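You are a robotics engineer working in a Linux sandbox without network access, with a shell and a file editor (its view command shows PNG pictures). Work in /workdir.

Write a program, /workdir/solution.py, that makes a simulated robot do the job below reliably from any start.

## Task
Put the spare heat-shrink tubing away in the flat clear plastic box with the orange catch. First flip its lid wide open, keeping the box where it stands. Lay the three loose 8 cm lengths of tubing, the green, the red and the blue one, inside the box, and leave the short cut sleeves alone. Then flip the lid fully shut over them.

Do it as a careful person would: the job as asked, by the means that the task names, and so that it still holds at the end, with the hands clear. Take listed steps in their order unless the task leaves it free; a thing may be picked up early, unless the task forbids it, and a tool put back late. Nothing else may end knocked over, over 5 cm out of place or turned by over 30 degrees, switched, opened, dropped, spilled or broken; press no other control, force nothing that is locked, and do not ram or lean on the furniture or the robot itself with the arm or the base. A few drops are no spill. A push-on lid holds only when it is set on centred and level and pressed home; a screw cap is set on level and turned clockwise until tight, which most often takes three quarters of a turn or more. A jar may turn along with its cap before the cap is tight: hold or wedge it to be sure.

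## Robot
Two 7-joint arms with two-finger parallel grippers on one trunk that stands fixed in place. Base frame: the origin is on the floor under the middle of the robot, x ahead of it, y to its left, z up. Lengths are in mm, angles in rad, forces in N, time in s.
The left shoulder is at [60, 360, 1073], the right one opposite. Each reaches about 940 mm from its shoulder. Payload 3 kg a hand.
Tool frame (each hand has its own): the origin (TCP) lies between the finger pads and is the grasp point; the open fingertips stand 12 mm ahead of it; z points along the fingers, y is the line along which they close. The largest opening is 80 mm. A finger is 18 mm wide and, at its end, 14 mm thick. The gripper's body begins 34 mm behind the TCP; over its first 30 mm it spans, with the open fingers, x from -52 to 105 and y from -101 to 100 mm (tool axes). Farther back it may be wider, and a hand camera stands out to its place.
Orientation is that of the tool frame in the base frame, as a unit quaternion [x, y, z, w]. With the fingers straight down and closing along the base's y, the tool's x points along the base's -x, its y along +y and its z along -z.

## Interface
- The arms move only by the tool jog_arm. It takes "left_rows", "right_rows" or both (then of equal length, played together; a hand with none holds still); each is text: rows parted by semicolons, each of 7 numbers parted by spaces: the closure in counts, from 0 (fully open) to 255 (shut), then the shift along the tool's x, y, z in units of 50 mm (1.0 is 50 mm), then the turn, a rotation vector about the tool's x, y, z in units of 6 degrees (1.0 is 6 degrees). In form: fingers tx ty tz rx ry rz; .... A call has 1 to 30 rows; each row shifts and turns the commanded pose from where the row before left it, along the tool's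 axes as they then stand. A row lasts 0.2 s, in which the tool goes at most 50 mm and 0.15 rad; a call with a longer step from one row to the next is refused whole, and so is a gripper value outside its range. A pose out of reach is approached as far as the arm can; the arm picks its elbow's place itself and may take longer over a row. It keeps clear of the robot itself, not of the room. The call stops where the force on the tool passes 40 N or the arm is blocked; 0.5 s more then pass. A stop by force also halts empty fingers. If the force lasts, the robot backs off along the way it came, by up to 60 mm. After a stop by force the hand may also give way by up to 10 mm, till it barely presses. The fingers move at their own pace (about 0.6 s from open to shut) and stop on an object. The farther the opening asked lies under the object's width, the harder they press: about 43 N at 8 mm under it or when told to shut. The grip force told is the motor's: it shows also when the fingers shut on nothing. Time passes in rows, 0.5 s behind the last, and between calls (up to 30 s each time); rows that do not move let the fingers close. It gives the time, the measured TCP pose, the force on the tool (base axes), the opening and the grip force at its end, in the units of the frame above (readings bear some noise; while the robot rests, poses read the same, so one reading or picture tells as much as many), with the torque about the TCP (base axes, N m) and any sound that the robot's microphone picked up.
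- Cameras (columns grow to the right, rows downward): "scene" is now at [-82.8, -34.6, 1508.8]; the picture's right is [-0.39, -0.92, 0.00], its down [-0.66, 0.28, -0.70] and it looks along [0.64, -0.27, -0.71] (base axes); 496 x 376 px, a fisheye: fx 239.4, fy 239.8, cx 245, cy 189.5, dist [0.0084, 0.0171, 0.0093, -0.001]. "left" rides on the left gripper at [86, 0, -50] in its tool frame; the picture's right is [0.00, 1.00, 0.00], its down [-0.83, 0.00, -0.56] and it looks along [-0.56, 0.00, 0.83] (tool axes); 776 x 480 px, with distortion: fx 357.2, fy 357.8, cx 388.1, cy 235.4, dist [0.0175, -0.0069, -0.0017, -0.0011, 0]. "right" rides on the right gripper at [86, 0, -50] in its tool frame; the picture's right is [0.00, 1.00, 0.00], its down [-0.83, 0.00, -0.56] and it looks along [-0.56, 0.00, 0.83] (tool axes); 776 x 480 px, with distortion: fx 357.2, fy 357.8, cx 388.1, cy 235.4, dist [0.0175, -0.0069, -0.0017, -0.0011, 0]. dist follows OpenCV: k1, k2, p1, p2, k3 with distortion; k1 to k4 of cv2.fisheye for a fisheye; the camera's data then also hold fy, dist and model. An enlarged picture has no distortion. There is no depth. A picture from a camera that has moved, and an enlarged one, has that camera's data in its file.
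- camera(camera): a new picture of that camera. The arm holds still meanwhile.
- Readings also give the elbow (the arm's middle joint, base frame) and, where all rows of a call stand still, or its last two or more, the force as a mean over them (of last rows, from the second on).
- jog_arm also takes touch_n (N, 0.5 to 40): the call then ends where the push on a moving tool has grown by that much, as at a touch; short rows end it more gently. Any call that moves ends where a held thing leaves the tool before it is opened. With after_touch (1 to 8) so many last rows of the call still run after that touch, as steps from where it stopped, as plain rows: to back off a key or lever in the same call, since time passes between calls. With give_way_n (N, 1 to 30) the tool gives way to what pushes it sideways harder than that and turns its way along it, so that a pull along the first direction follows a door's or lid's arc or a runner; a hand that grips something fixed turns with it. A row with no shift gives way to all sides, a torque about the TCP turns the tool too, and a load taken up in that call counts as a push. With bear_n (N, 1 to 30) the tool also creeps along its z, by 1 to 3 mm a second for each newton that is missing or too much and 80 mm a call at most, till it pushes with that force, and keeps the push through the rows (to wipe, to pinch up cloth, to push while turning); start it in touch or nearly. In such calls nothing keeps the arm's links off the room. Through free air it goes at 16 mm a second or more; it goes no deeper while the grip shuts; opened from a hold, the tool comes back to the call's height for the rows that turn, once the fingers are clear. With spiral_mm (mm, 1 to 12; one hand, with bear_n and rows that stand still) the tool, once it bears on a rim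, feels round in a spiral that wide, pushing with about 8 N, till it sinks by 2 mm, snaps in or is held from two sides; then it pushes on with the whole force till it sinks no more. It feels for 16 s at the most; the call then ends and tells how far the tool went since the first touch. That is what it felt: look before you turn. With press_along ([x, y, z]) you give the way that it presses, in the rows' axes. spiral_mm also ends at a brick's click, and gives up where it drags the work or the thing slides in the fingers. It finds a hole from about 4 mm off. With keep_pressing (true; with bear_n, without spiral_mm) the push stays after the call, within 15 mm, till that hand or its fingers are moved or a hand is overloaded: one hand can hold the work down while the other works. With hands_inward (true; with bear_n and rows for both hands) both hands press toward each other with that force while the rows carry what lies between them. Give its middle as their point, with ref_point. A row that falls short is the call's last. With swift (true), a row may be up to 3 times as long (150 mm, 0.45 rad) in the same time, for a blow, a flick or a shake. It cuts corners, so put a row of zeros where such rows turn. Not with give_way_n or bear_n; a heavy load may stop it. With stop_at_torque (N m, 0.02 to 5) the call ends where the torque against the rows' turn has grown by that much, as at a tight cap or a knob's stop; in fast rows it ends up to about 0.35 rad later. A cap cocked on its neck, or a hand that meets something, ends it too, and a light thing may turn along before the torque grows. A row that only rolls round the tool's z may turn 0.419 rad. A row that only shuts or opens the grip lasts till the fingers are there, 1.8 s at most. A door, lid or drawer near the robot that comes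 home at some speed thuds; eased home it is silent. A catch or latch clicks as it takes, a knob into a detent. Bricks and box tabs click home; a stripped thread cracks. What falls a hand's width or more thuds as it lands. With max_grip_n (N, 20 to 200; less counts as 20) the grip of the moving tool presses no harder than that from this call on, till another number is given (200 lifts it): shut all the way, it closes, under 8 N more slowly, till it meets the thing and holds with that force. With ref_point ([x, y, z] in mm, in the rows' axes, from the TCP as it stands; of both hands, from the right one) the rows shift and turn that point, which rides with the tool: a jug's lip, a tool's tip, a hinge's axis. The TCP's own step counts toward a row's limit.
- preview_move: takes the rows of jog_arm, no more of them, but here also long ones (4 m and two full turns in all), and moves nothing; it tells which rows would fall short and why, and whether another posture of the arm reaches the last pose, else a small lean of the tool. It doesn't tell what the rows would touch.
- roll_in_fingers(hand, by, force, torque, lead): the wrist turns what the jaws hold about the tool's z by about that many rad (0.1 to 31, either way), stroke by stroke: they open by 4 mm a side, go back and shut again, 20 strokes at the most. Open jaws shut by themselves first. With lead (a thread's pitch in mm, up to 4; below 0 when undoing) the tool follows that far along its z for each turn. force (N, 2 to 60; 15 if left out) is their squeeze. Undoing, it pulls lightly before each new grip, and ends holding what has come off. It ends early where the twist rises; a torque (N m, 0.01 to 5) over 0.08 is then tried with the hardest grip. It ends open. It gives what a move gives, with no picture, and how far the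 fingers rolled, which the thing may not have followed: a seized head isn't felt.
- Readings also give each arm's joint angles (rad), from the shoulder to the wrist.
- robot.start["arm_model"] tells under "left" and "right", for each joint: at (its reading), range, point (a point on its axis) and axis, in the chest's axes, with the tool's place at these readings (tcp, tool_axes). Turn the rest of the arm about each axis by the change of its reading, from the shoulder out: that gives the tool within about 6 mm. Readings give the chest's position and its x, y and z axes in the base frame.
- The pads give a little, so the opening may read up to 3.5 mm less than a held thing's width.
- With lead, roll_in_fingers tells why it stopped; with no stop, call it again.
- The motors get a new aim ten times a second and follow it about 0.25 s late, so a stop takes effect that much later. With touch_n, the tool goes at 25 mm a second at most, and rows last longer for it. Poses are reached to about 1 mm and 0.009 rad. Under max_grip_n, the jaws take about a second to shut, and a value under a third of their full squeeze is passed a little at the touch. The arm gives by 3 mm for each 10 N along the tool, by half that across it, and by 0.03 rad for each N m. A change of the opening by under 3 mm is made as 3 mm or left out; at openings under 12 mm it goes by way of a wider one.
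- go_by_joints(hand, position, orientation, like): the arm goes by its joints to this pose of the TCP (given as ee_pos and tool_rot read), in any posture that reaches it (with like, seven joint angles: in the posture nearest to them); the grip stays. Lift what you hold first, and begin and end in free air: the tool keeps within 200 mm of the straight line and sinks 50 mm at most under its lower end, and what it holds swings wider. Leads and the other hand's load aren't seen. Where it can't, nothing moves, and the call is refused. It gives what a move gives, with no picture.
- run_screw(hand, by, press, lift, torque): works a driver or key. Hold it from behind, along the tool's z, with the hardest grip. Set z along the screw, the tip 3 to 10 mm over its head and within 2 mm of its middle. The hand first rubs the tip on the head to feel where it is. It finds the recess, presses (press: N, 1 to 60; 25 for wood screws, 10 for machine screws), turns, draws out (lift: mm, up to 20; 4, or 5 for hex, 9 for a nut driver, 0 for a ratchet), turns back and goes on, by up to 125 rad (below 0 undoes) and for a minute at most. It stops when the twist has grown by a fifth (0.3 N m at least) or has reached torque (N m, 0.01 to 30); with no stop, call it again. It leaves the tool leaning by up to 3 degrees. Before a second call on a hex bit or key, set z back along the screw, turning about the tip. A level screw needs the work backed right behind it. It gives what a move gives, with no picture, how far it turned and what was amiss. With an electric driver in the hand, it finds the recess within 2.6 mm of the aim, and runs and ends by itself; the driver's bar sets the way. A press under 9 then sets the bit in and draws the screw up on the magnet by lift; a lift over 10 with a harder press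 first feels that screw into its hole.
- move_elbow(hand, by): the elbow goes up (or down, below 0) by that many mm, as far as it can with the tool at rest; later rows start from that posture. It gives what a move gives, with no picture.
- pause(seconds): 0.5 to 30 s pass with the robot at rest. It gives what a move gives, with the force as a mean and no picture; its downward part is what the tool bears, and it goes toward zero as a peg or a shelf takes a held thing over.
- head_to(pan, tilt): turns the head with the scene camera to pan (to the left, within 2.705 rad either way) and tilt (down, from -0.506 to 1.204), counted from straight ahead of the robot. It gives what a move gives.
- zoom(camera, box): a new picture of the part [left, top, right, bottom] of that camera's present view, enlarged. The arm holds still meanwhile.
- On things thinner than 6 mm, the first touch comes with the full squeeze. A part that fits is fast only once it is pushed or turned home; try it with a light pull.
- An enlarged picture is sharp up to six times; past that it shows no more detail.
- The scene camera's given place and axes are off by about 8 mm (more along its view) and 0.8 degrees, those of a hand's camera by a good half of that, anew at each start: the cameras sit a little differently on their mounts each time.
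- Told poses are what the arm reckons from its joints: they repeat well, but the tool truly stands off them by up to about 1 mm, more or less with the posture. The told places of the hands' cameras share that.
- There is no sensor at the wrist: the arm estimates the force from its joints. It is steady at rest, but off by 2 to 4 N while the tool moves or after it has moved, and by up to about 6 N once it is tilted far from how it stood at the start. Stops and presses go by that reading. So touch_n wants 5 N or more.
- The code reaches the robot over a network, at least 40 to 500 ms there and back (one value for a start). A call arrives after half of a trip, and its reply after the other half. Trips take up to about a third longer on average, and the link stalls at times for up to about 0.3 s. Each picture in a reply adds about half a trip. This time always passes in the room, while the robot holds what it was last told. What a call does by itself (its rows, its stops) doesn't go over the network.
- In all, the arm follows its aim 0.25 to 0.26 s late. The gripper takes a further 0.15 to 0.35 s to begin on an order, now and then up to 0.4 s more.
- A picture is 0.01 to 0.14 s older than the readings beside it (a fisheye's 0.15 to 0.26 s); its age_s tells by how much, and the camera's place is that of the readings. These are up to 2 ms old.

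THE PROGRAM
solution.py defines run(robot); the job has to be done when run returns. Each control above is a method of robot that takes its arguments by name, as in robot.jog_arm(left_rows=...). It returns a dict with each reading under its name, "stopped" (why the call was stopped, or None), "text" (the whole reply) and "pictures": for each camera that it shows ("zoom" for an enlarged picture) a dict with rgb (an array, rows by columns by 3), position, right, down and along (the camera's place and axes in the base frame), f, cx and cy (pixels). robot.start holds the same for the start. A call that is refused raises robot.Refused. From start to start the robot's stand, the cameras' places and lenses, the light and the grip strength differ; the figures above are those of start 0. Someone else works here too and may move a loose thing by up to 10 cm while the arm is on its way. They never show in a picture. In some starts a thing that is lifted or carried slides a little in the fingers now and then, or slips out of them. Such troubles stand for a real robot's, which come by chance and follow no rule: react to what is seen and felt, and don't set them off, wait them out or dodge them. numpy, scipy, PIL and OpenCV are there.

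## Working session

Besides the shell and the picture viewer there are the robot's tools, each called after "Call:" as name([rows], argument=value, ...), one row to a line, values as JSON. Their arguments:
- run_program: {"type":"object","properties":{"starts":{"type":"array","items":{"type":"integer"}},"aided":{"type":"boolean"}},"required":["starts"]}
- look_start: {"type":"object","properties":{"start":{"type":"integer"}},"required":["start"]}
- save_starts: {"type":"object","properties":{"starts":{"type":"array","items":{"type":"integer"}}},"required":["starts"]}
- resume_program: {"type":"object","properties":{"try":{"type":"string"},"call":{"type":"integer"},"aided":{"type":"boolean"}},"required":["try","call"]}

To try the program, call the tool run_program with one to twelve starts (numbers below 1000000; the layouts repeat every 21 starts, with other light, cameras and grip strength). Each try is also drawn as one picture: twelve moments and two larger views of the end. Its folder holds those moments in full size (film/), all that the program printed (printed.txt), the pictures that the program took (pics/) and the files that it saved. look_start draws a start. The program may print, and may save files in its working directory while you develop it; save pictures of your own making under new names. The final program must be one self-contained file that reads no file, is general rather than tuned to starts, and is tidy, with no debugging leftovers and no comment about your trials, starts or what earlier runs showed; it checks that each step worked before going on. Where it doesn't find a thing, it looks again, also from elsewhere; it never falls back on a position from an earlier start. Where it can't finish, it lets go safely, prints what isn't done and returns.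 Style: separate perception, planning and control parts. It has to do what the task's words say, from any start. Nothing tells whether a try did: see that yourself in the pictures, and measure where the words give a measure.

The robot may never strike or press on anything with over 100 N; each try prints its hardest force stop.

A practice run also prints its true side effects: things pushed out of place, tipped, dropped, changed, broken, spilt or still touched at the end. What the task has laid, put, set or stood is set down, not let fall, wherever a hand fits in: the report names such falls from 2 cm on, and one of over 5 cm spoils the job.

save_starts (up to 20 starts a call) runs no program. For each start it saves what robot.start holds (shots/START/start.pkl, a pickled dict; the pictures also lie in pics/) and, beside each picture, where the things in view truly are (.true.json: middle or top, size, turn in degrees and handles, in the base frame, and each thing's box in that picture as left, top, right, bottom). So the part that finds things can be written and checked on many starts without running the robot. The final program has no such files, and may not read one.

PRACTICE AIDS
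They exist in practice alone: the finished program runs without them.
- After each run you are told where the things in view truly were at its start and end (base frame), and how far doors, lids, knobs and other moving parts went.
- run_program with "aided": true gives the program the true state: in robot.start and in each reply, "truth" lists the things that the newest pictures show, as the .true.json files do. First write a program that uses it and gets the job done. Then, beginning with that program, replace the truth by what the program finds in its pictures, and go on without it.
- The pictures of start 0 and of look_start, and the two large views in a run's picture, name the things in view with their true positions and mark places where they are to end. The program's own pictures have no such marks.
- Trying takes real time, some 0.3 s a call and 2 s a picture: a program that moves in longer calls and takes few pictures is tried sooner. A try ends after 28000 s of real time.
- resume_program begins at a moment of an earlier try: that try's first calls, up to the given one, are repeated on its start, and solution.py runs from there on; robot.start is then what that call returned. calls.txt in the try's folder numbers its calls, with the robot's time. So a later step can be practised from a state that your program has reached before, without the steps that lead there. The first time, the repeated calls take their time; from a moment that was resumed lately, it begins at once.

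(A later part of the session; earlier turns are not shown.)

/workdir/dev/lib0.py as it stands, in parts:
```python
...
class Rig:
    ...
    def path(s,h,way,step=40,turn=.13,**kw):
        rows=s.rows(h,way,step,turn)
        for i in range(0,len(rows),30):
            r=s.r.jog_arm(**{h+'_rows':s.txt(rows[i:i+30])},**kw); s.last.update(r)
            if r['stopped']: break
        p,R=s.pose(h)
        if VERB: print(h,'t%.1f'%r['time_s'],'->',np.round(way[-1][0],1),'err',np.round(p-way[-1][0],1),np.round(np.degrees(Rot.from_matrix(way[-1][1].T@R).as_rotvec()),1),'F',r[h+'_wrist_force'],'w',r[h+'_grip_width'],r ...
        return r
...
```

Call:
run_program(starts=[0,1,2,4,5,6,7,8], aided=true)

```text
start 0: the program ran to its end; ended at 207 s after 143 calls; force stops 0; side effects: none; picture: runs/013_start0/film.png
truly, at the start (base frame, mm): tubing box lid middle [751.0, -50.0, 841.0], turned to 18.6 degrees (shut 0.0, open 110.0); wide heat-shrink tubing middle [770.0, -270.0, 803.0], turned -90.0 degrees; tubing box top [750.0, -50.0, 802.0], turned -90.0 degrees; medium heat-shrink tubing middle [770.0, 170.0, 803.0], turned -90.0 degrees; medium heat-shrink tubing middle [850.0, -210.0, 803.0], turned 0.0 degrees; wide heat-shrink tubing middle [716.0, -48.0, 806.0], turned 1.0 degrees; tubing box middle [750.0, -50.0, 812.0], turned -90.0 degrees; narrow heat-shrink tubing middle [767.0, -53.0, 804.0], turned 1.0 degrees; narrow heat-shrink tubing middle [779.0, -48.0, 804.0], turned 0.0 degrees
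truly, at the end (base frame, mm): tubing box lid middle [754.0, -49.0, 825.0], turned to -0.0 degrees (shut 0.0, open 110.0); wide heat-shrink tubing middle [757.0, -70.0, 809.0], turned -46.0 degrees; tubing box top [755.0, -49.0, 802.0], turned -89.0 degrees; medium heat-shrink tubing middle [761.0, -44.0, 808.0], turned 128.0 degrees; medium heat-shrink tubing middle [762.0, -57.0, 808.0], turned 132.0 degrees; tubing box middle [755.0, -49.0, 812.0], turned -89.0 degrees; wide heat-shrink tubing middle [721.0, -48.0, 806.0], turned 2.0 degrees; narrow heat-shrink tubing middle [773.0, -52.0, 804.0], turned 3.0 degrees; narrow heat-shrink tubing middle [785.0, -47.0, 804.0], turned 1.0 degrees; tweezers leaf middle [923.0, -316.0, 807.0], turned to 5.0 degrees (shut 5.0, open 0.0); curved tweezers middle [923.0, -316.0, 803.0], turned -90.0 degrees; video chip middle [1009.0, -228.0, 811.0], turned -90.0 degrees; thin heat-shrink sleeve middle [938.0, -402.0, 803.0], turned -70.0 degrees; flux brush middle [959.0, -5.0, 807.0], turned -28.0 degrees; phase trimmer wheel middle [1036.0, -300.0, 810.0], turned to -0.0 degrees (shut -130.0, open 130.0); bus buffer chip middle [1029.0, -330.0, 811.0], turned -90.0 degrees
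truly, parts that move: tubing box lid turns from 0 (shut) to 110 (open) degrees: 18.6 at the start, -0 to 104.1 on the way, -0 at the end; tweezers leaf turns from 5 (shut) to 0 (open) degrees: 5 at the start, 5 to 5 on the way, 5 at the end; upright blue capacitor turns from 0 (shut) to 68 (open) degrees: -0 at the start, -0 to -0 on the way, -0 at the end; phase trimmer wheel turns from -130 (shut) to 130 (open) degrees: -0 at the start, -0 to -0 on the way, -0 at the end

start 1: the program ran to its end; ended at 194 s after 141 calls; force stops 0; side effects: none; picture: runs/013_start1/film.png
truly, at the start (base frame, mm): tubing box lid middle [701.0, 50.0, 841.0], turned to 18.6 degrees (shut 0.0, open 110.0); wide heat-shrink tubing middle [720.0, -170.0, 803.0], turned -90.0 degrees; tubing box top [700.0, 50.0, 802.0], turned -90.0 degrees; medium heat-shrink tubing middle [720.0, 270.0, 803.0], turned -90.0 degrees; medium heat-shrink tubing middle [800.0, -110.0, 803.0], turned 0.0 degrees; wide heat-shrink tubing middle [666.0, 52.0, 806.0], turned 1.0 degrees; tubing box middle [700.0, 50.0, 812.0], turned -90.0 degrees; narrow heat-shrink tubing middle [717.0, 47.0, 804.0], turned 1.0 degrees; narrow heat-shrink tubing middle [729.0, 52.0, 804.0], turned 0.0 degrees; tweezers leaf middle [873.0, -216.0, 807.0], turned to 5.0 degrees (shut 5.0, open 0.0); curved tweezers middle [873.0, -216.0, 803.0], turned -90.0 degrees; fine heat-shrink sleeve middle [860.0, -302.0, 803.0], turned -15.0 degrees; thin heat-shrink sleeve middle [866.0, -332.0, 803.0], turned -125.0 degrees; thin heat-shrink sleeve middle [888.0, -302.0, 803.0], turned -70.0 degrees
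truly, at the end (base frame, mm): tubing box lid middle [705.0, 50.0, 825.0], turned to -0.0 degrees (shut 0.0, open 110.0); wide heat-shrink tubing middle [706.0, 31.0, 809.0], turned -44.0 degrees; tubing box top [706.0, 50.0, 802.0], turned -89.0 degrees; medium heat-shrink tubing middle [709.0, 62.0, 808.0], turned -43.0 degrees; medium heat-shrink tubing middle [709.0, 49.0, 808.0], turned -43.0 degrees; tubing box middle [706.0, 50.0, 812.0], turned -89.0 degrees; wide heat-shrink tubing middle [671.0, 52.0, 806.0], turned 1.0 degrees; narrow heat-shrink tubing middle [723.0, 47.0, 804.0], turned 2.0 degrees; narrow heat-shrink tubing middle [735.0, 52.0, 804.0], turned 1.0 degrees; tweezers leaf middle [873.0, -216.0, 807.0], turned to 5.0 degrees (shut 5.0, open 0.0); curved tweezers middle [873.0, -216.0, 803.0], turned -90.0 degrees; fine heat-shrink sleeve middle [860.0, -302.0, 803.0], turned -15.0 degrees; thin heat-shrink sleeve middle [888.0, -302.0, 803.0], turned -70.0 degrees; flux brush middle [909.0, 95.0, 807.0], turned -28.0 degrees; bus buffer chip middle [979.0, -230.0, 811.0], turned -90.0 degrees; processor chip middle [950.0, -292.0, 811.0], turned -90.0 degrees
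truly, parts that move: tubing box lid turns from 0 (shut) to 110 (open) degrees: 18.6 at the start, -0 to 104.1 on the way, -0 at the end; tweezers leaf turns from 5 (shut) to 0 (open) degrees: 5 at the start, 5 to 5 on the way, 5 at the end; upright blue capacitor turns from 0 (shut) to 68 (open) degrees: -0 at the start, -0 to -0 on the way, -0 at the end; phase trimmer wheel turns from -130 (shut) to 130 (open) degrees: -0 at the start, -0 to -0 on the way, -0 at the end

start 2: the program ran to its end; ended at 218 s after 141 calls; force stops 0; side effects: none; picture: runs/013_start2/film.png
truly, at the start (base frame, mm): tubing box lid middle [701.0, 0.0, 841.0], turned to 18.6 degrees (shut 0.0, open 110.0); wide heat-shrink tubing middle [720.0, -220.0, 803.0], turned -90.0 degrees; tubing box top [700.0, 0.0, 802.0], turned -90.0 degrees; medium heat-shrink tubing middle [720.0, 220.0, 803.0], turned -90.0 degrees; medium heat-shrink tubing middle [800.0, -160.0, 803.0], turned 0.0 degrees; wide heat-shrink tubing middle [666.0, 2.0, 806.0], turned 1.0 degrees; tubing box middle [700.0, 0.0, 812.0], turned -90.0 degrees; narrow heat-shrink tubing middle [717.0, -4.0, 804.0], turned 1.0 degrees; narrow heat-shrink tubing middle [729.0, 1.0, 804.0], turned 0.0 degrees; tweezers leaf middle [873.0, -266.0, 807.0], turned to 5.0 degrees (shut 5.0, open 0.0); curved tweezers middle [873.0, -266.0, 803.0], turned -90.0 degrees
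truly, at the end (base frame, mm): tubing box lid middle [703.0, 0.0, 825.0], turned to -0.0 degrees (shut 0.0, open 110.0); wide heat-shrink tubing middle [707.0, -19.0, 809.0], turned 120.0 degrees; tubing box top [704.0, 0.0, 802.0], turned -89.0 degrees; medium heat-shrink tubing middle [704.0, 19.0, 811.0], turned -57.0 degrees; medium heat-shrink tubing middle [704.0, 1.0, 811.0], turned -58.0 degrees; tubing box middle [704.0, 0.0, 812.0], turned -89.0 degrees; wide heat-shrink tubing middle [670.0, 2.0, 806.0], turned 2.0 degrees; narrow heat-shrink tubing middle [721.0, -3.0, 804.0], turned 2.0 degrees; narrow heat-shrink tubing middle [733.0, 2.0, 804.0], turned 1.0 degrees; tweezers leaf middle [873.0, -266.0, 807.0], turned to 5.0 degrees (shut 5.0, open 0.0); curved tweezers middle [873.0, -266.0, 803.0], turned -90.0 degrees; video chip middle [959.0, -178.0, 811.0], turned -90.0 degrees; flux brush middle [909.0, 45.0, 807.0], turned -28.0 degrees; phase trimmer wheel middle [986.0, -250.0, 810.0], turned to -0.0 degrees (shut -130.0, open 130.0); bus buffer chip middle [979.0, -281.0, 811.0], turned -90.0 degrees; upright blue capacitor middle [1013.0, -189.0, 824.0], turned to -0.0 degrees (shut 0.0, open 68.0)
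truly, parts that move: tubing box lid turns from 0 (shut) to 110 (open) degrees: 18.6 at the start, -0 to 104.4 on the way, -0 at the end; tweezers leaf turns from 5 (shut) to 0 (open) degrees: 5 at the start, 5 to 5 on the way, 5 at the end; upright blue capacitor turns from 0 (shut) to 68 (open) degrees: -0 at the start, -0 to -0 on the way, -0 at the end; phase trimmer wheel turns from -130 (shut) to 130 (open) degrees: -0 at the start, -0 to -0 on the way, -0 at the end

start 4: the program ran to its end; ended at 196 s after 142 calls; force stops 0; side effects: none; picture: runs/013_start4/film.png
truly, at the start (base frame, mm): tubing box lid middle [701.0, 50.0, 841.0], turned to 18.6 degrees (shut 0.0, open 110.0); wide heat-shrink tubing middle [720.0, -170.0, 803.0], turned -90.0 degrees; tubing box top [700.0, 50.0, 802.0], turned -90.0 degrees; medium heat-shrink tubing middle [720.0, 270.0, 803.0], turned -90.0 degrees; medium heat-shrink tubing middle [800.0, -110.0, 803.0], turned 0.0 degrees; wide heat-shrink tubing middle [666.0, 52.0, 806.0], turned 1.0 degrees; tubing box middle [700.0, 50.0, 812.0], turned -90.0 degrees; narrow heat-shrink tubing middle [717.0, 46.0, 804.0], turned 1.0 degrees; narrow heat-shrink tubing middle [729.0, 51.0, 804.0], turned 0.0 degrees; tweezers leaf middle [873.0, -216.0, 807.0], turned to 5.0 degrees (shut 5.0, open 0.0); curved tweezers middle [873.0, -216.0, 803.0], turned -90.0 degrees; fine heat-shrink sleeve middle [860.0, -302.0, 803.0], turned -15.0 degrees; thin heat-shrink sleeve middle [866.0, -332.0, 803.0], turned -125.0 degrees; thin heat-shrink sleeve middle [888.0, -302.0, 803.0], turned -70.0 degrees; wide heat-shrink sleeve middle [884.0, -372.0, 805.0], turned -80.0 degrees; wide heat-shrink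 sleeve middle [868.0, -410.0, 805.0], turned -25.0 degrees
truly, at the end (base frame, mm): tubing box lid middle [704.0, 50.0, 825.0], turned to -0.0 degrees (shut 0.0, open 110.0); wide heat-shrink tubing middle [707.0, 29.0, 809.0], turned 119.0 degrees; tubing box top [705.0, 50.0, 802.0], turned -90.0 degrees; medium heat-shrink tubing middle [705.0, 63.0, 811.0], turned -59.0 degrees; medium heat-shrink tubing middle [705.0, 50.0, 811.0], turned -59.0 degrees; tubing box middle [705.0, 50.0, 812.0], turned -90.0 degrees; wide heat-shrink tubing middle [671.0, 51.0, 806.0], turned 1.0 degrees; narrow heat-shrink tubing middle [722.0, 46.0, 804.0], turned 2.0 degrees; narrow heat-shrink tubing middle [734.0, 51.0, 804.0], turned 0.0 degrees; tweezers leaf middle [873.0, -216.0, 807.0], turned to 5.0 degrees (shut 5.0, open 0.0); curved tweezers middle [873.0, -216.0, 803.0], turned -90.0 degrees; video chip middle [959.0, -128.0, 811.0], turned -90.0 degrees; thin heat-shrink sleeve middle [888.0, -302.0, 803.0], turned -70.0 degrees; flux brush middle [909.0, 95.0, 807.0], turned -28.0 degrees; phase trimmer wheel middle [986.0, -200.0, 810.0], turned to -0.0 degrees (shut -130.0, open 130.0); bus buffer chip middle [979.0, -231.0, 811.0], turned -90.0 degrees
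truly, parts that move: tubing box lid turns from 0 (shut) to 110 (open) degrees: 18.6 at the start, -0 to 104.7 on the way, -0 at the end; tweezers leaf turns from 5 (shut) to 0 (open) degrees: 5 at the start, 5 to 5 on the way, 5 at the end; upright blue capacitor turns from 0 (shut) to 68 (open) degrees: -0 at the start, -0 to -0 on the way, -0 at the end; phase trimmer wheel turns from -130 (shut) to 130 (open) degrees: -0 at the start, -0 to -0 on the way, -0 at the end

start 5: the program ran to its end; ended at 225 s after 142 calls; force stops 1, the hardest at 40 N; side effects: none; picture: runs/013_start5/film.png
truly, at the start (base frame, mm): tubing box lid middle [701.0, 0.0, 841.0], turned to 18.6 degrees (shut 0.0, open 110.0); wide heat-shrink tubing middle [720.0, -220.0, 803.0], turned -90.0 degrees; tubing box top [700.0, 0.0, 802.0], turned -90.0 degrees; medium heat-shrink tubing middle [720.0, 220.0, 803.0], turned -90.0 degrees; medium heat-shrink tubing middle [800.0, -160.0, 803.0], turned 0.0 degrees; wide heat-shrink tubing middle [666.0, 2.0, 806.0], turned 1.0 degrees; tubing box middle [700.0, 0.0, 812.0], turned -90.0 degrees; narrow heat-shrink tubing middle [717.0, -3.0, 804.0], turned 1.0 degrees; tweezers leaf middle [873.0, -266.0, 807.0], turned to 5.0 degrees (shut 5.0, open 0.0); curved tweezers middle [873.0, -266.0, 803.0], turned -90.0 degrees; narrow heat-shrink tubing middle [729.0, 2.0, 804.0], turned 0.0 degrees; fine heat-shrink sleeve middle [860.0, -352.0, 803.0], turned -15.0 degrees; thin heat-shrink sleeve middle [866.0, -382.0, 803.0], turned -125.0 degrees; thin heat-shrink sleeve middle [888.0, -352.0, 803.0], turned -70.0 degrees; wide heat-shrink sleeve middle [884.0, -422.0, 805.0], turned -80.0 degrees
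truly, at the end (base frame, mm): tubing box lid middle [703.0, -1.0, 825.0], turned to -0.0 degrees (shut 0.0, open 110.0); wide heat-shrink tubing middle [705.0, -21.0, 809.0], turned -44.0 degrees; tubing box top [704.0, -1.0, 802.0], turned -89.0 degrees; medium heat-shrink tubing middle [703.0, 17.0, 811.0], turned -58.0 degrees; medium heat-shrink tubing middle [703.0, 0.0, 811.0], turned -58.0 degrees; tubing box middle [704.0, -1.0, 812.0], turned -89.0 degrees; wide heat-shrink tubing middle [670.0, 0.0, 806.0], turned 2.0 degrees; narrow heat-shrink tubing middle [721.0, -4.0, 804.0], turned 3.0 degrees; narrow heat-shrink tubing middle [733.0, 1.0, 804.0], turned 1.0 degrees; tweezers leaf middle [873.0, -266.0, 807.0], turned to 5.0 degrees (shut 5.0, open 0.0); curved tweezers middle [873.0, -266.0, 803.0], turned -90.0 degrees; video chip middle [959.0, -178.0, 811.0], turned -90.0 degrees; fine heat-shrink sleeve middle [860.0, -352.0, 803.0], turned -15.0 degrees; thin heat-shrink sleeve middle [888.0, -352.0, 803.0], turned -70.0 degrees; flux brush middle [909.0, 45.0, 807.0], turned -28.0 degrees; thin heat-shrink sleeve middle [866.0, -382.0, 803.0], turned -125.0 degrees
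truly, parts that move: tubing box lid turns from 0 (shut) to 110 (open) degrees: 18.6 at the start, -0 to 104.3 on the way, -0 at the end; tweezers leaf turns from 5 (shut) to 0 (open) degrees: 5 at the start, 5 to 5 on the way, 5 at the end; upright blue capacitor turns from 0 (shut) to 68 (open) degrees: -0 at the start, -0 to -0 on the way, -0 at the end; phase trimmer wheel turns from -130 (shut) to 130 (open) degrees: -0 at the start, -0 to -0 on the way, -0 at the end

start 6: the program ran to its end; ended at 2 s after 2 calls; force stops 0; side effects: none; picture: runs/013_start6/film.png
truly, at the start (base frame, mm): tubing box lid middle [751.0, -50.0, 841.0], turned to 18.6 degrees (shut 0.0, open 110.0); wide heat-shrink tubing middle [770.0, -270.0, 803.0], turned -90.0 degrees; tubing box top [750.0, -50.0, 802.0], turned -90.0 degrees; medium heat-shrink tubing middle [770.0, 170.0, 803.0], turned -90.0 degrees; medium heat-shrink tubing middle [850.0, -210.0, 803.0], turned 0.0 degrees
truly, at the end (base frame, mm): tubing box lid middle [751.0, -50.0, 841.0], turned to 18.6 degrees (shut 0.0, open 110.0); wide heat-shrink tubing middle [770.0, -270.0, 803.0], turned -90.0 degrees; tubing box top [750.0, -50.0, 802.0], turned -90.0 degrees; medium heat-shrink tubing middle [770.0, 170.0, 803.0], turned -90.0 degrees; medium heat-shrink tubing middle [850.0, -210.0, 803.0], turned 0.0 degrees
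truly, parts that move: tubing box lid turns from 0 (shut) to 110 (open) degrees: 18.6 at the start, 18.6 to 18.6 on the way, 18.6 at the end
CRASH

start 7: the program ran to its end; ended at 187 s after 140 calls; force stops 0; side effects: none; picture: runs/013_start7/film.png
truly, at the start (base frame, mm): tubing box lid middle [701.0, 50.0, 841.0], turned to 18.6 degrees (shut 0.0, open 110.0); wide heat-shrink tubing middle [720.0, -170.0, 803.0], turned -90.0 degrees; tubing box top [700.0, 50.0, 802.0], turned -90.0 degrees; medium heat-shrink tubing middle [720.0, 270.0, 803.0], turned -90.0 degrees; medium heat-shrink tubing middle [800.0, -110.0, 803.0], turned 0.0 degrees; wide heat-shrink tubing middle [666.0, 52.0, 806.0], turned 1.0 degrees; tubing box middle [700.0, 50.0, 812.0], turned -90.0 degrees; narrow heat-shrink tubing middle [717.0, 46.0, 804.0], turned 1.0 degrees; narrow heat-shrink tubing middle [729.0, 51.0, 804.0], turned 0.0 degrees; tweezers leaf middle [873.0, -216.0, 807.0], turned to 5.0 degrees (shut 5.0, open 0.0); curved tweezers middle [873.0, -216.0, 803.0], turned -90.0 degrees; fine heat-shrink sleeve middle [860.0, -302.0, 803.0], turned -15.0 degrees; thin heat-shrink sleeve middle [866.0, -332.0, 803.0], turned -125.0 degrees; thin heat-shrink sleeve middle [888.0, -302.0, 803.0], turned -70.0 degrees; wide heat-shrink sleeve middle [884.0, -372.0, 805.0], turned -80.0 degrees
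truly, at the end (base frame, mm): tubing box lid middle [705.0, 49.0, 825.0], turned to -0.0 degrees (shut 0.0, open 110.0); wide heat-shrink tubing middle [707.0, 31.0, 809.0], turned -45.0 degrees; tubing box top [706.0, 49.0, 802.0], turned -90.0 degrees; medium heat-shrink tubing middle [709.0, 63.0, 808.0], turned -44.0 degrees; medium heat-shrink tubing middle [708.0, 49.0, 808.0], turned -43.0 degrees; tubing box middle [706.0, 49.0, 812.0], turned -90.0 degrees; wide heat-shrink tubing middle [671.0, 51.0, 806.0], turned 0.0 degrees; narrow heat-shrink tubing middle [723.0, 46.0, 804.0], turned 1.0 degrees; narrow heat-shrink tubing middle [735.0, 51.0, 804.0], turned 0.0 degrees; tweezers leaf middle [873.0, -216.0, 807.0], turned to 5.0 degrees (shut 5.0, open 0.0); curved tweezers middle [873.0, -216.0, 803.0], turned -90.0 degrees; fine heat-shrink sleeve middle [860.0, -302.0, 803.0], turned -15.0 degrees; thin heat-shrink sleeve middle [888.0, -302.0, 803.0], turned -70.0 degrees; flux brush middle [909.0, 95.0, 807.0], turned -28.0 degrees; thin heat-shrink sleeve middle [866.0, -332.0, 803.0], turned -125.0 degrees; bus buffer chip middle [979.0, -231.0, 811.0], turned -90.0 degrees
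truly, parts that move: tubing box lid turns from 0 (shut) to 110 (open) degrees: 18.6 at the start, -0 to 104.4 on the way, -0 at the end; tweezers leaf turns from 5 (shut) to 0 (open) degrees: 5 at the start, 5 to 5 on the way, 5 at the end; upright blue capacitor turns from 0 (shut) to 68 (open) degrees: -0 at the start, -0 to -0 on the way, -0 at the end; phase trimmer wheel turns from -130 (shut) to 130 (open) degrees: -0 at the start, -0 to -0 on the way, -0 at the end

start 8: the program ran to its end; ended at 244 s after 140 calls; force stops 0; side effects: none; picture: runs/013_start8/film.png
truly, at the start (base frame, mm): tubing box lid middle [701.0, 0.0, 841.0], turned to 18.6 degrees (shut 0.0, open 110.0); wide heat-shrink tubing middle [720.0, -220.0, 803.0], turned -90.0 degrees; tubing box top [700.0, 0.0, 802.0], turned -90.0 degrees; medium heat-shrink tubing middle [720.0, 220.0, 803.0], turned -90.0 degrees; medium heat-shrink tubing middle [800.0, -160.0, 803.0], turned 0.0 degrees; wide heat-shrink tubing middle [666.0, 2.0, 806.0], turned 1.0 degrees; tubing box middle [700.0, 0.0, 812.0], turned -90.0 degrees; narrow heat-shrink tubing middle [717.0, -4.0, 804.0], turned 1.0 degrees; narrow heat-shrink tubing middle [729.0, 1.0, 804.0], turned 0.0 degrees; tweezers leaf middle [873.0, -266.0, 807.0], turned to 5.0 degrees (shut 5.0, open 0.0); curved tweezers middle [873.0, -266.0, 803.0], turned -90.0 degrees; fine heat-shrink sleeve middle [860.0, -352.0, 803.0], turned -15.0 degrees
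truly, at the end (base frame, mm): tubing box lid middle [705.0, -1.0, 825.0], turned to -0.0 degrees (shut 0.0, open 110.0); wide heat-shrink tubing middle [709.0, -21.0, 809.0], turned 123.0 degrees; tubing box top [707.0, -1.0, 802.0], turned -89.0 degrees; medium heat-shrink tubing middle [707.0, 12.0, 811.0], turned -58.0 degrees; medium heat-shrink tubing middle [705.0, -3.0, 811.0], turned -58.0 degrees; tubing box middle [707.0, -1.0, 812.0], turned -89.0 degrees; wide heat-shrink tubing middle [672.0, 0.0, 806.0], turned 1.0 degrees; narrow heat-shrink tubing middle [723.0, -5.0, 804.0], turned 2.0 degrees; narrow heat-shrink tubing middle [735.0, 0.0, 804.0], turned 1.0 degrees; tweezers leaf middle [873.0, -266.0, 807.0], turned to 5.0 degrees (shut 5.0, open 0.0); curved tweezers middle [873.0, -266.0, 803.0], turned -90.0 degrees; video chip middle [959.0, -178.0, 811.0], turned -90.0 degrees; fine heat-shrink sleeve middle [860.0, -352.0, 803.0], turned -15.0 degrees; thin heat-shrink sleeve middle [888.0, -352.0, 803.0], turned -70.0 degrees; flux brush middle [909.0, 45.0, 807.0], turned -28.0 degrees; phase trimmer wheel middle [986.0, -250.0, 810.0], turned to -0.0 degrees (shut -130.0, open 130.0)
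truly, parts that move: tubing box lid turns from 0 (shut) to 110 (open) degrees: 18.6 at the start, -0 to 103.6 on the way, -0 at the end; tweezers leaf turns from 5 (shut) to 0 (open) degrees: 5 at the start, 5 to 5 on the way, 5 at the end; upright blue capacitor turns from 0 (shut) to 68 (open) degrees: -0 at the start, -0 to -0 on the way, -0 at the end; phase trimmer wheel turns from -130 (shut) to 130 (open) degrees: -0 at the start, -0 to -0 on the way, -0 at the end
```

```bash
cd /workdir && for i in 0 1 2 4 5 6 7 8; do echo == $i; grep -v "^found\|^touch\|^held\|^swung" runs/013_start$i/log.txt | cut -c1-170; done; grep -h "^touch\|^held\|^swung\|^free" runs/013_start8/log.txt
```

```text
== 0
free lid 104.0 box [3. 0. 0.] 1.0
green pitch 12 dz [-0.5 -0.3  1.1] w 6.9 6.9 c [-12.6  -0.1  13.1] [-12.1   0.4  13.9] 90
 staged 6.9 [-12.8  -0.3  13.3] 90
 laid [ -0.  -18.   14.4] [  0.7 -19.    9. ] 46.0 94 [801.0, 816.0]
red pitch 12 dz [-0.   0.3 -0.1] w 5.2 5.2 c [-11.9  -0.1  14.5] [-12.2  -0.6  14.2] 90
 staged 4.6 [-11.2  -1.1  14.2] 90
 laid [ 0.  13.  12.9] [6.1 5.9 8. ] 219.0 94 [802.0, 814.0]
blue pitch 12 dz [0.3 0.3 0.1] w 5.2 5.2 c [-11.3   0.2  14.8] [-11.7   0.2  14.8] 90
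 staged 5.2 [-11.2   0.1  14.7] 90
 laid [ 0.   0.  18.5] [6.1 5.9 8. ] 219.0 94 [802.0, 814.0]
free lid 24.0 box [4. 0. 0.] 1.0
press 10 [1.  0.9 3.9] 2.5
press 16 [0.7 1.1 3.3] 2.1
press 23 [0.9 1.1 2.8] 1.8
SND heard: click
press 30 [1.4 1.9 0. ] -0.0
end lid -0.0 box [5. 1. 0.] 1.0
== 1
free lid 104.1 box [4. 0. 0.] 1.0
green pitch 12 dz [-0.3  0.3  0.4] w 7.0 7.0 c [-12.3   0.1  13.1] [-12.1  -0.   13.1] 90
 staged 7.0 [-12.1   0.4  14. ] 90
 laid [ -0.  -18.   14.4] [  0.7 -19.    9. ] 45.0 94 [801.0, 816.0]
red pitch 12 dz [-0.4  0.9  0.3] w 5.3 5.3 c [-11.9   0.9  14.8] [-11.4   0.5  15.3] 90
 staged 5.3 [-11.2   0.1  14.6] 90
 laid [ 0.  13.  12.6] [ 3.2 11.9  8. ] 47.0 94 [801.0, 815.0]
blue pitch 12 dz [ 0.1  0.3 -0.5] w 5.3 5.3 c [-11.4   0.   14.2] [-11.2  -0.5  13.9] 90
 staged 5.3 [-11.9   0.7  13.5] 90
 laid [ 0.   0.  19.1] [ 3.  -0.1  8. ] 47.0 94 [801.0, 815.0]
free lid 25.3 box [5. 0. 0.] 1.0
press 10 [0.3 0.1 3.4] 2.4
SND heard: click
press 16 [ 0.3  0.3 -0.4] -0.0
end lid -0.0 box [6. 0. 0.] 1.0
== 2
free lid 104.4 box [3. 1. 0.] 1.0
green pitch 12 dz [ 0.2 -0.1  0.9] w 7.0 7.0 c [-11.9  -0.1  12.8] [-11.9  -0.2  13.7] 90
 staged 7.0 [-12.    0.3  13.7] 90
 laid [ -0.  -18.   14.6] [  2.7 -20.    9. ] 210.0 94 [801.0, 817.0]
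red pitch 12 dz [-0.1 -1.   0. ] w 5.2 5.2 c [-12.3  -0.4  14. ] [-12.1  -0.6  13.5] 90
 staged 5.2 [-11.   -0.4  13.5] 90
 laid [ 0.  18.  13.5] [ 0.3 18.  11. ] 33.0 88 [805.0, 816.0]
blue pitch 12 dz [-0.2  0.1  0.1] w 5.2 5.2 c [-11.9  -0.3  13.8] [-12.    0.2  13.9] 90
 staged 5.2 [-11.7  -0.2  13.7] 90
 laid [ 0.   0.  19.5] [-1.  0. 11.] 32.0 88 [805.0, 816.0]
free lid 24.5 box [4. 0. 0.] 1.0
press 10 [0.8 0.4 3.9] 2.4
SND heard: click
press 16 [0.2 0.3 0. ] -0.0
end lid -0.0 box [4. 0. 0.] 1.0
== 4
free lid 104.7 box [3. 0. 0.] 0.0
green pitch 12 dz [-0.2  0.1  1.1] w 7.0 7.0 c [-12.4   0.1  13.7] [-12.6  -0.2  13.8] 90
 staged 7.0 [-12.4   0.6  13.8] 90
 laid [  0.  -18.   13.7] [  2. -20.   9.] 209.0 94 [801.0, 816.0]
red pitch 12 dz [ 0.6 -0.4 -0.1] w 5.1 5.1 c [-11.2  -0.7  14.2] [-11.2   0.1  13.7] 90
 staged 5.1 [-11.   -0.   14.9] 90
 laid [ 0. 13. 13.] [ 0. 13. 11.] 31.0 88 [805.0, 816.0]
blue pitch 12 dz [-0.1  0.1  0.3] w 5.1 5.1 c [-11.6  -0.1  13.9] [-10.7  -0.3  13.7] 90
 staged 5.1 [-11.    0.5  14. ] 90
 laid [ 0.   0.  19.4] [-1.  0. 11.] 31.0 88 [805.0, 816.0]
free lid 24.1 box [ 4. -1.  0.] 0.0
press 10 [0.  0.6 3.8] 2.4
press 16 [0.  0.9 2.9] 1.8
SND heard: click
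press 23 [0.1 1.  0. ] -0.0
end lid -0.0 box [5. 0. 0.] 0.0
== 5
free lid 104.2 box [3. 0. 0.] 1.0
green pitch 12 dz [-0.  -0.1  1.2] w 7.1 7.1 c [-11.6   0.   13.8] [-11.4  -0.1  13.9] 90
 staged 7.1 [-11.2  -0.6  13.8] 90
 laid [ -0.  -18.   13.5] [  1.7 -20.    9. ] 45.0 94 [801.0, 816.0]
red pitch 12 dz [-0.2 -0.9  0.5] w 5.3 5.3 c [-12.8   0.2  14.1] [-12.4  -0.4  14.1] 90
 staged 5.3 [-12.5  -0.3  14.4] 90
 laid [ 0.  18.  13.4] [-0.7 18.  11. ] 32.0 88 [805.0, 816.0]
blue pitch 12 dz [-0.2 -0.6  0.2] w 5.3 5.3 c [-12.3  -0.   14.9] [-12.1   0.5  15.6] 90
 staged 5.3 [-11.7   1.1  15.5] 90
 laid [ 0.   0.  18.6] [-1.  1. 11.] 33.0 88 [805.0, 816.0]
free lid 24.5 box [ 4. -1.  0.] 1.0
press 10 [ 0.6 -0.4  4. ] 2.5
press 16 [ 0.8 -0.1  3.6] 2.1
STOP stopped in row 5 (right hand): the force on the tool passed its limit at 40 N (the readings are from after the stop); the commanded pose is now the measured one
SND heard: click
press 23 [-0.3 -0.2  0.5] -0.0
end lid -0.0 box [ 4. -1.  0.] 1.0
== 6
Traceback (most recent call last):
  File "solution.py", line 485, in run
    try: run2(robot)
         ~~~~^^^^^^^
  File "solution.py", line 492, in run2
    b0=b=robot.box()
         ~~~~~~~~~^^
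  File "solution.py", line 465, in box
    b=s.truth['box']; return Box(np.array(b['centre'])-[0,0,12],wrap(b['yaw']+90),s.truth['lid']['now'])
      ~~~~~~~^^^^^^^
KeyError: 'box'
== 7
free lid 104.3 box [3. 1. 0.] 1.0
green pitch 12 dz [0.1 0.  1.2] w 7.0 7.0 c [-11.7  -0.1  13.8] [-11.8   0.1  13.4] 90
 staged 7.0 [-11.    0.6  14.4] 90
 laid [ -0.  -18.   13.5] [  0.7 -18.    9. ] 45.0 94 [801.0, 816.0]
red pitch 12 dz [0.2 0.1 0.1] w 5.0 5.2 c [-11.7  -0.1  14.2] [-11.4   0.4  14.5] 90
 staged 5.2 [-12.3   0.3  14.1] 90
 laid [ 0.  13.  13.2] [ 2.2 14.   8. ] 47.0 94 [801.0, 815.0]
blue pitch 12 dz [ 0.3 -0.4  0.1] w 5.2 5.2 c [-12.3   0.3  14. ] [-12.    0.2  14.4] 90
 staged 5.2 [-11.8   0.7  14.1] 90
 laid [ 0.   0.  19.4] [ 2. -1.  8.] 47.0 94 [801.0, 815.0]
free lid 24.9 box [ 5. -1.  0.] 0.0
SND heard: click
press 10 [ 0.7 -0.2  0.4] -0.0
end lid -0.0 box [ 6. -1.  0.] 0.0
== 8
free lid 103.5 box [ 4. -1.  0.] 1.0
green pitch 12 dz [-0.7 -0.4  0.6] w 6.9 6.9 c [-12.4   1.3  12.6] [-12.8   1.2  13. ] 90
 staged 5.9 [-12.3   1.5  14.9] 90
 laid [ -0.  -18.   14.8] [  2.7 -20.    9. ] 213.0 94 [801.0, 816.0]
red pitch 12 dz [ 0.7 -0.7  0.2] w 5.3 5.3 c [-11.5  -0.6  14. ] [-11.5  -0.4  14. ] 90
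 staged 5.3 [-10.8  -1.4  14.1] 90
 laid [ 0.  13.  13.3] [ 1.2 13.  11. ] 33.0 88 [805.0, 816.0]
blue pitch 12 dz [0.4 0.3 0. ] w 5.3 5.3 c [-11.8   0.6  13.8] [-11.6   0.2  13. ] 90
 staged 5.3 [-11.1   0.9  12.6] 90
 laid [ 0.   0.  19.6] [-1. -2. 11.] 33.0 88 [805.0, 816.0]
free lid 25.3 box [ 6. -2.  0.] 1.0
SND heard: click
press 10 [1.  1.1 2. ] -0.0
end lid -0.0 box [ 7. -1.  0.] 1.0
touch lid 18.4 box [ 1. -1.  0.] 0.0
held lid 18.1 box [ 2. -2.  0.] 0.0
swung lid 103.5 box [ 4. -1.  0.] 1.0
free lid 103.5 box [ 4. -1.  0.] 1.0
touch lid 103.5 box [ 5. -1.  0.] 1.0
held lid 103.6 box [ 5. -2.  0.] 1.0
swung lid 25.5 box [ 5. -2.  0.] 1.0
free lid 25.3 box [ 6. -2.  0.] 1.0
```

```bash
cd /workdir && cat > dev/data.py <<'E'
import pickle,glob,numpy as np,cv2
def load(flt,runs='01[23]_*'):
    for f in sorted(glob.glob(f'runs/{runs}/s*.pkl')):
        d=pickle.load(open(f,'rb'))
        if any(d['tag'].startswith(x) for x in flt.split(',')):
            d['run']=f.split('/')[1]; d['name']=d['run'][4:]+' '+f[-7:-4]+' '+d['tag']+' '+d['hand'][0]; yield d
def montage(ims,cols,out='v/m.png',size=(776,480),maxs=1600):
    w,h=size; rows=-(-len(ims)//cols); M=np.zeros((rows*h,cols*w,3),np.uint8)
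    for k,(name,im) in enumerate(ims):
        s=min(w/im.shape[1],h/im.shape[0]); im=cv2.resize(np.ascontiguousarray(im[...,::-1]),None,fx=s,fy=s,interpolation=cv2.INTER_AREA)[:h,:w]
        cv2.putText(im,name,(5,26),0,0.9,(0,0,255),2)
        M[k//cols*h:k//cols*h+im.shape[0],k%cols*w:k%cols*w+im.shape[1]]=im
    s=min(1,maxs/max(M.shape[:2])); cv2.imwrite(out,cv2.resize(M,None,fx=s,fy=s,interpolation=cv2.INTER_AREA))
E
python - <<'E'
import sys; sys.path.insert(0,'dev')
from data import *
montage([(d['name'],d['pic']['rgb']) for d in load('start','013*')],3)
E
```

```text
(no output)
```

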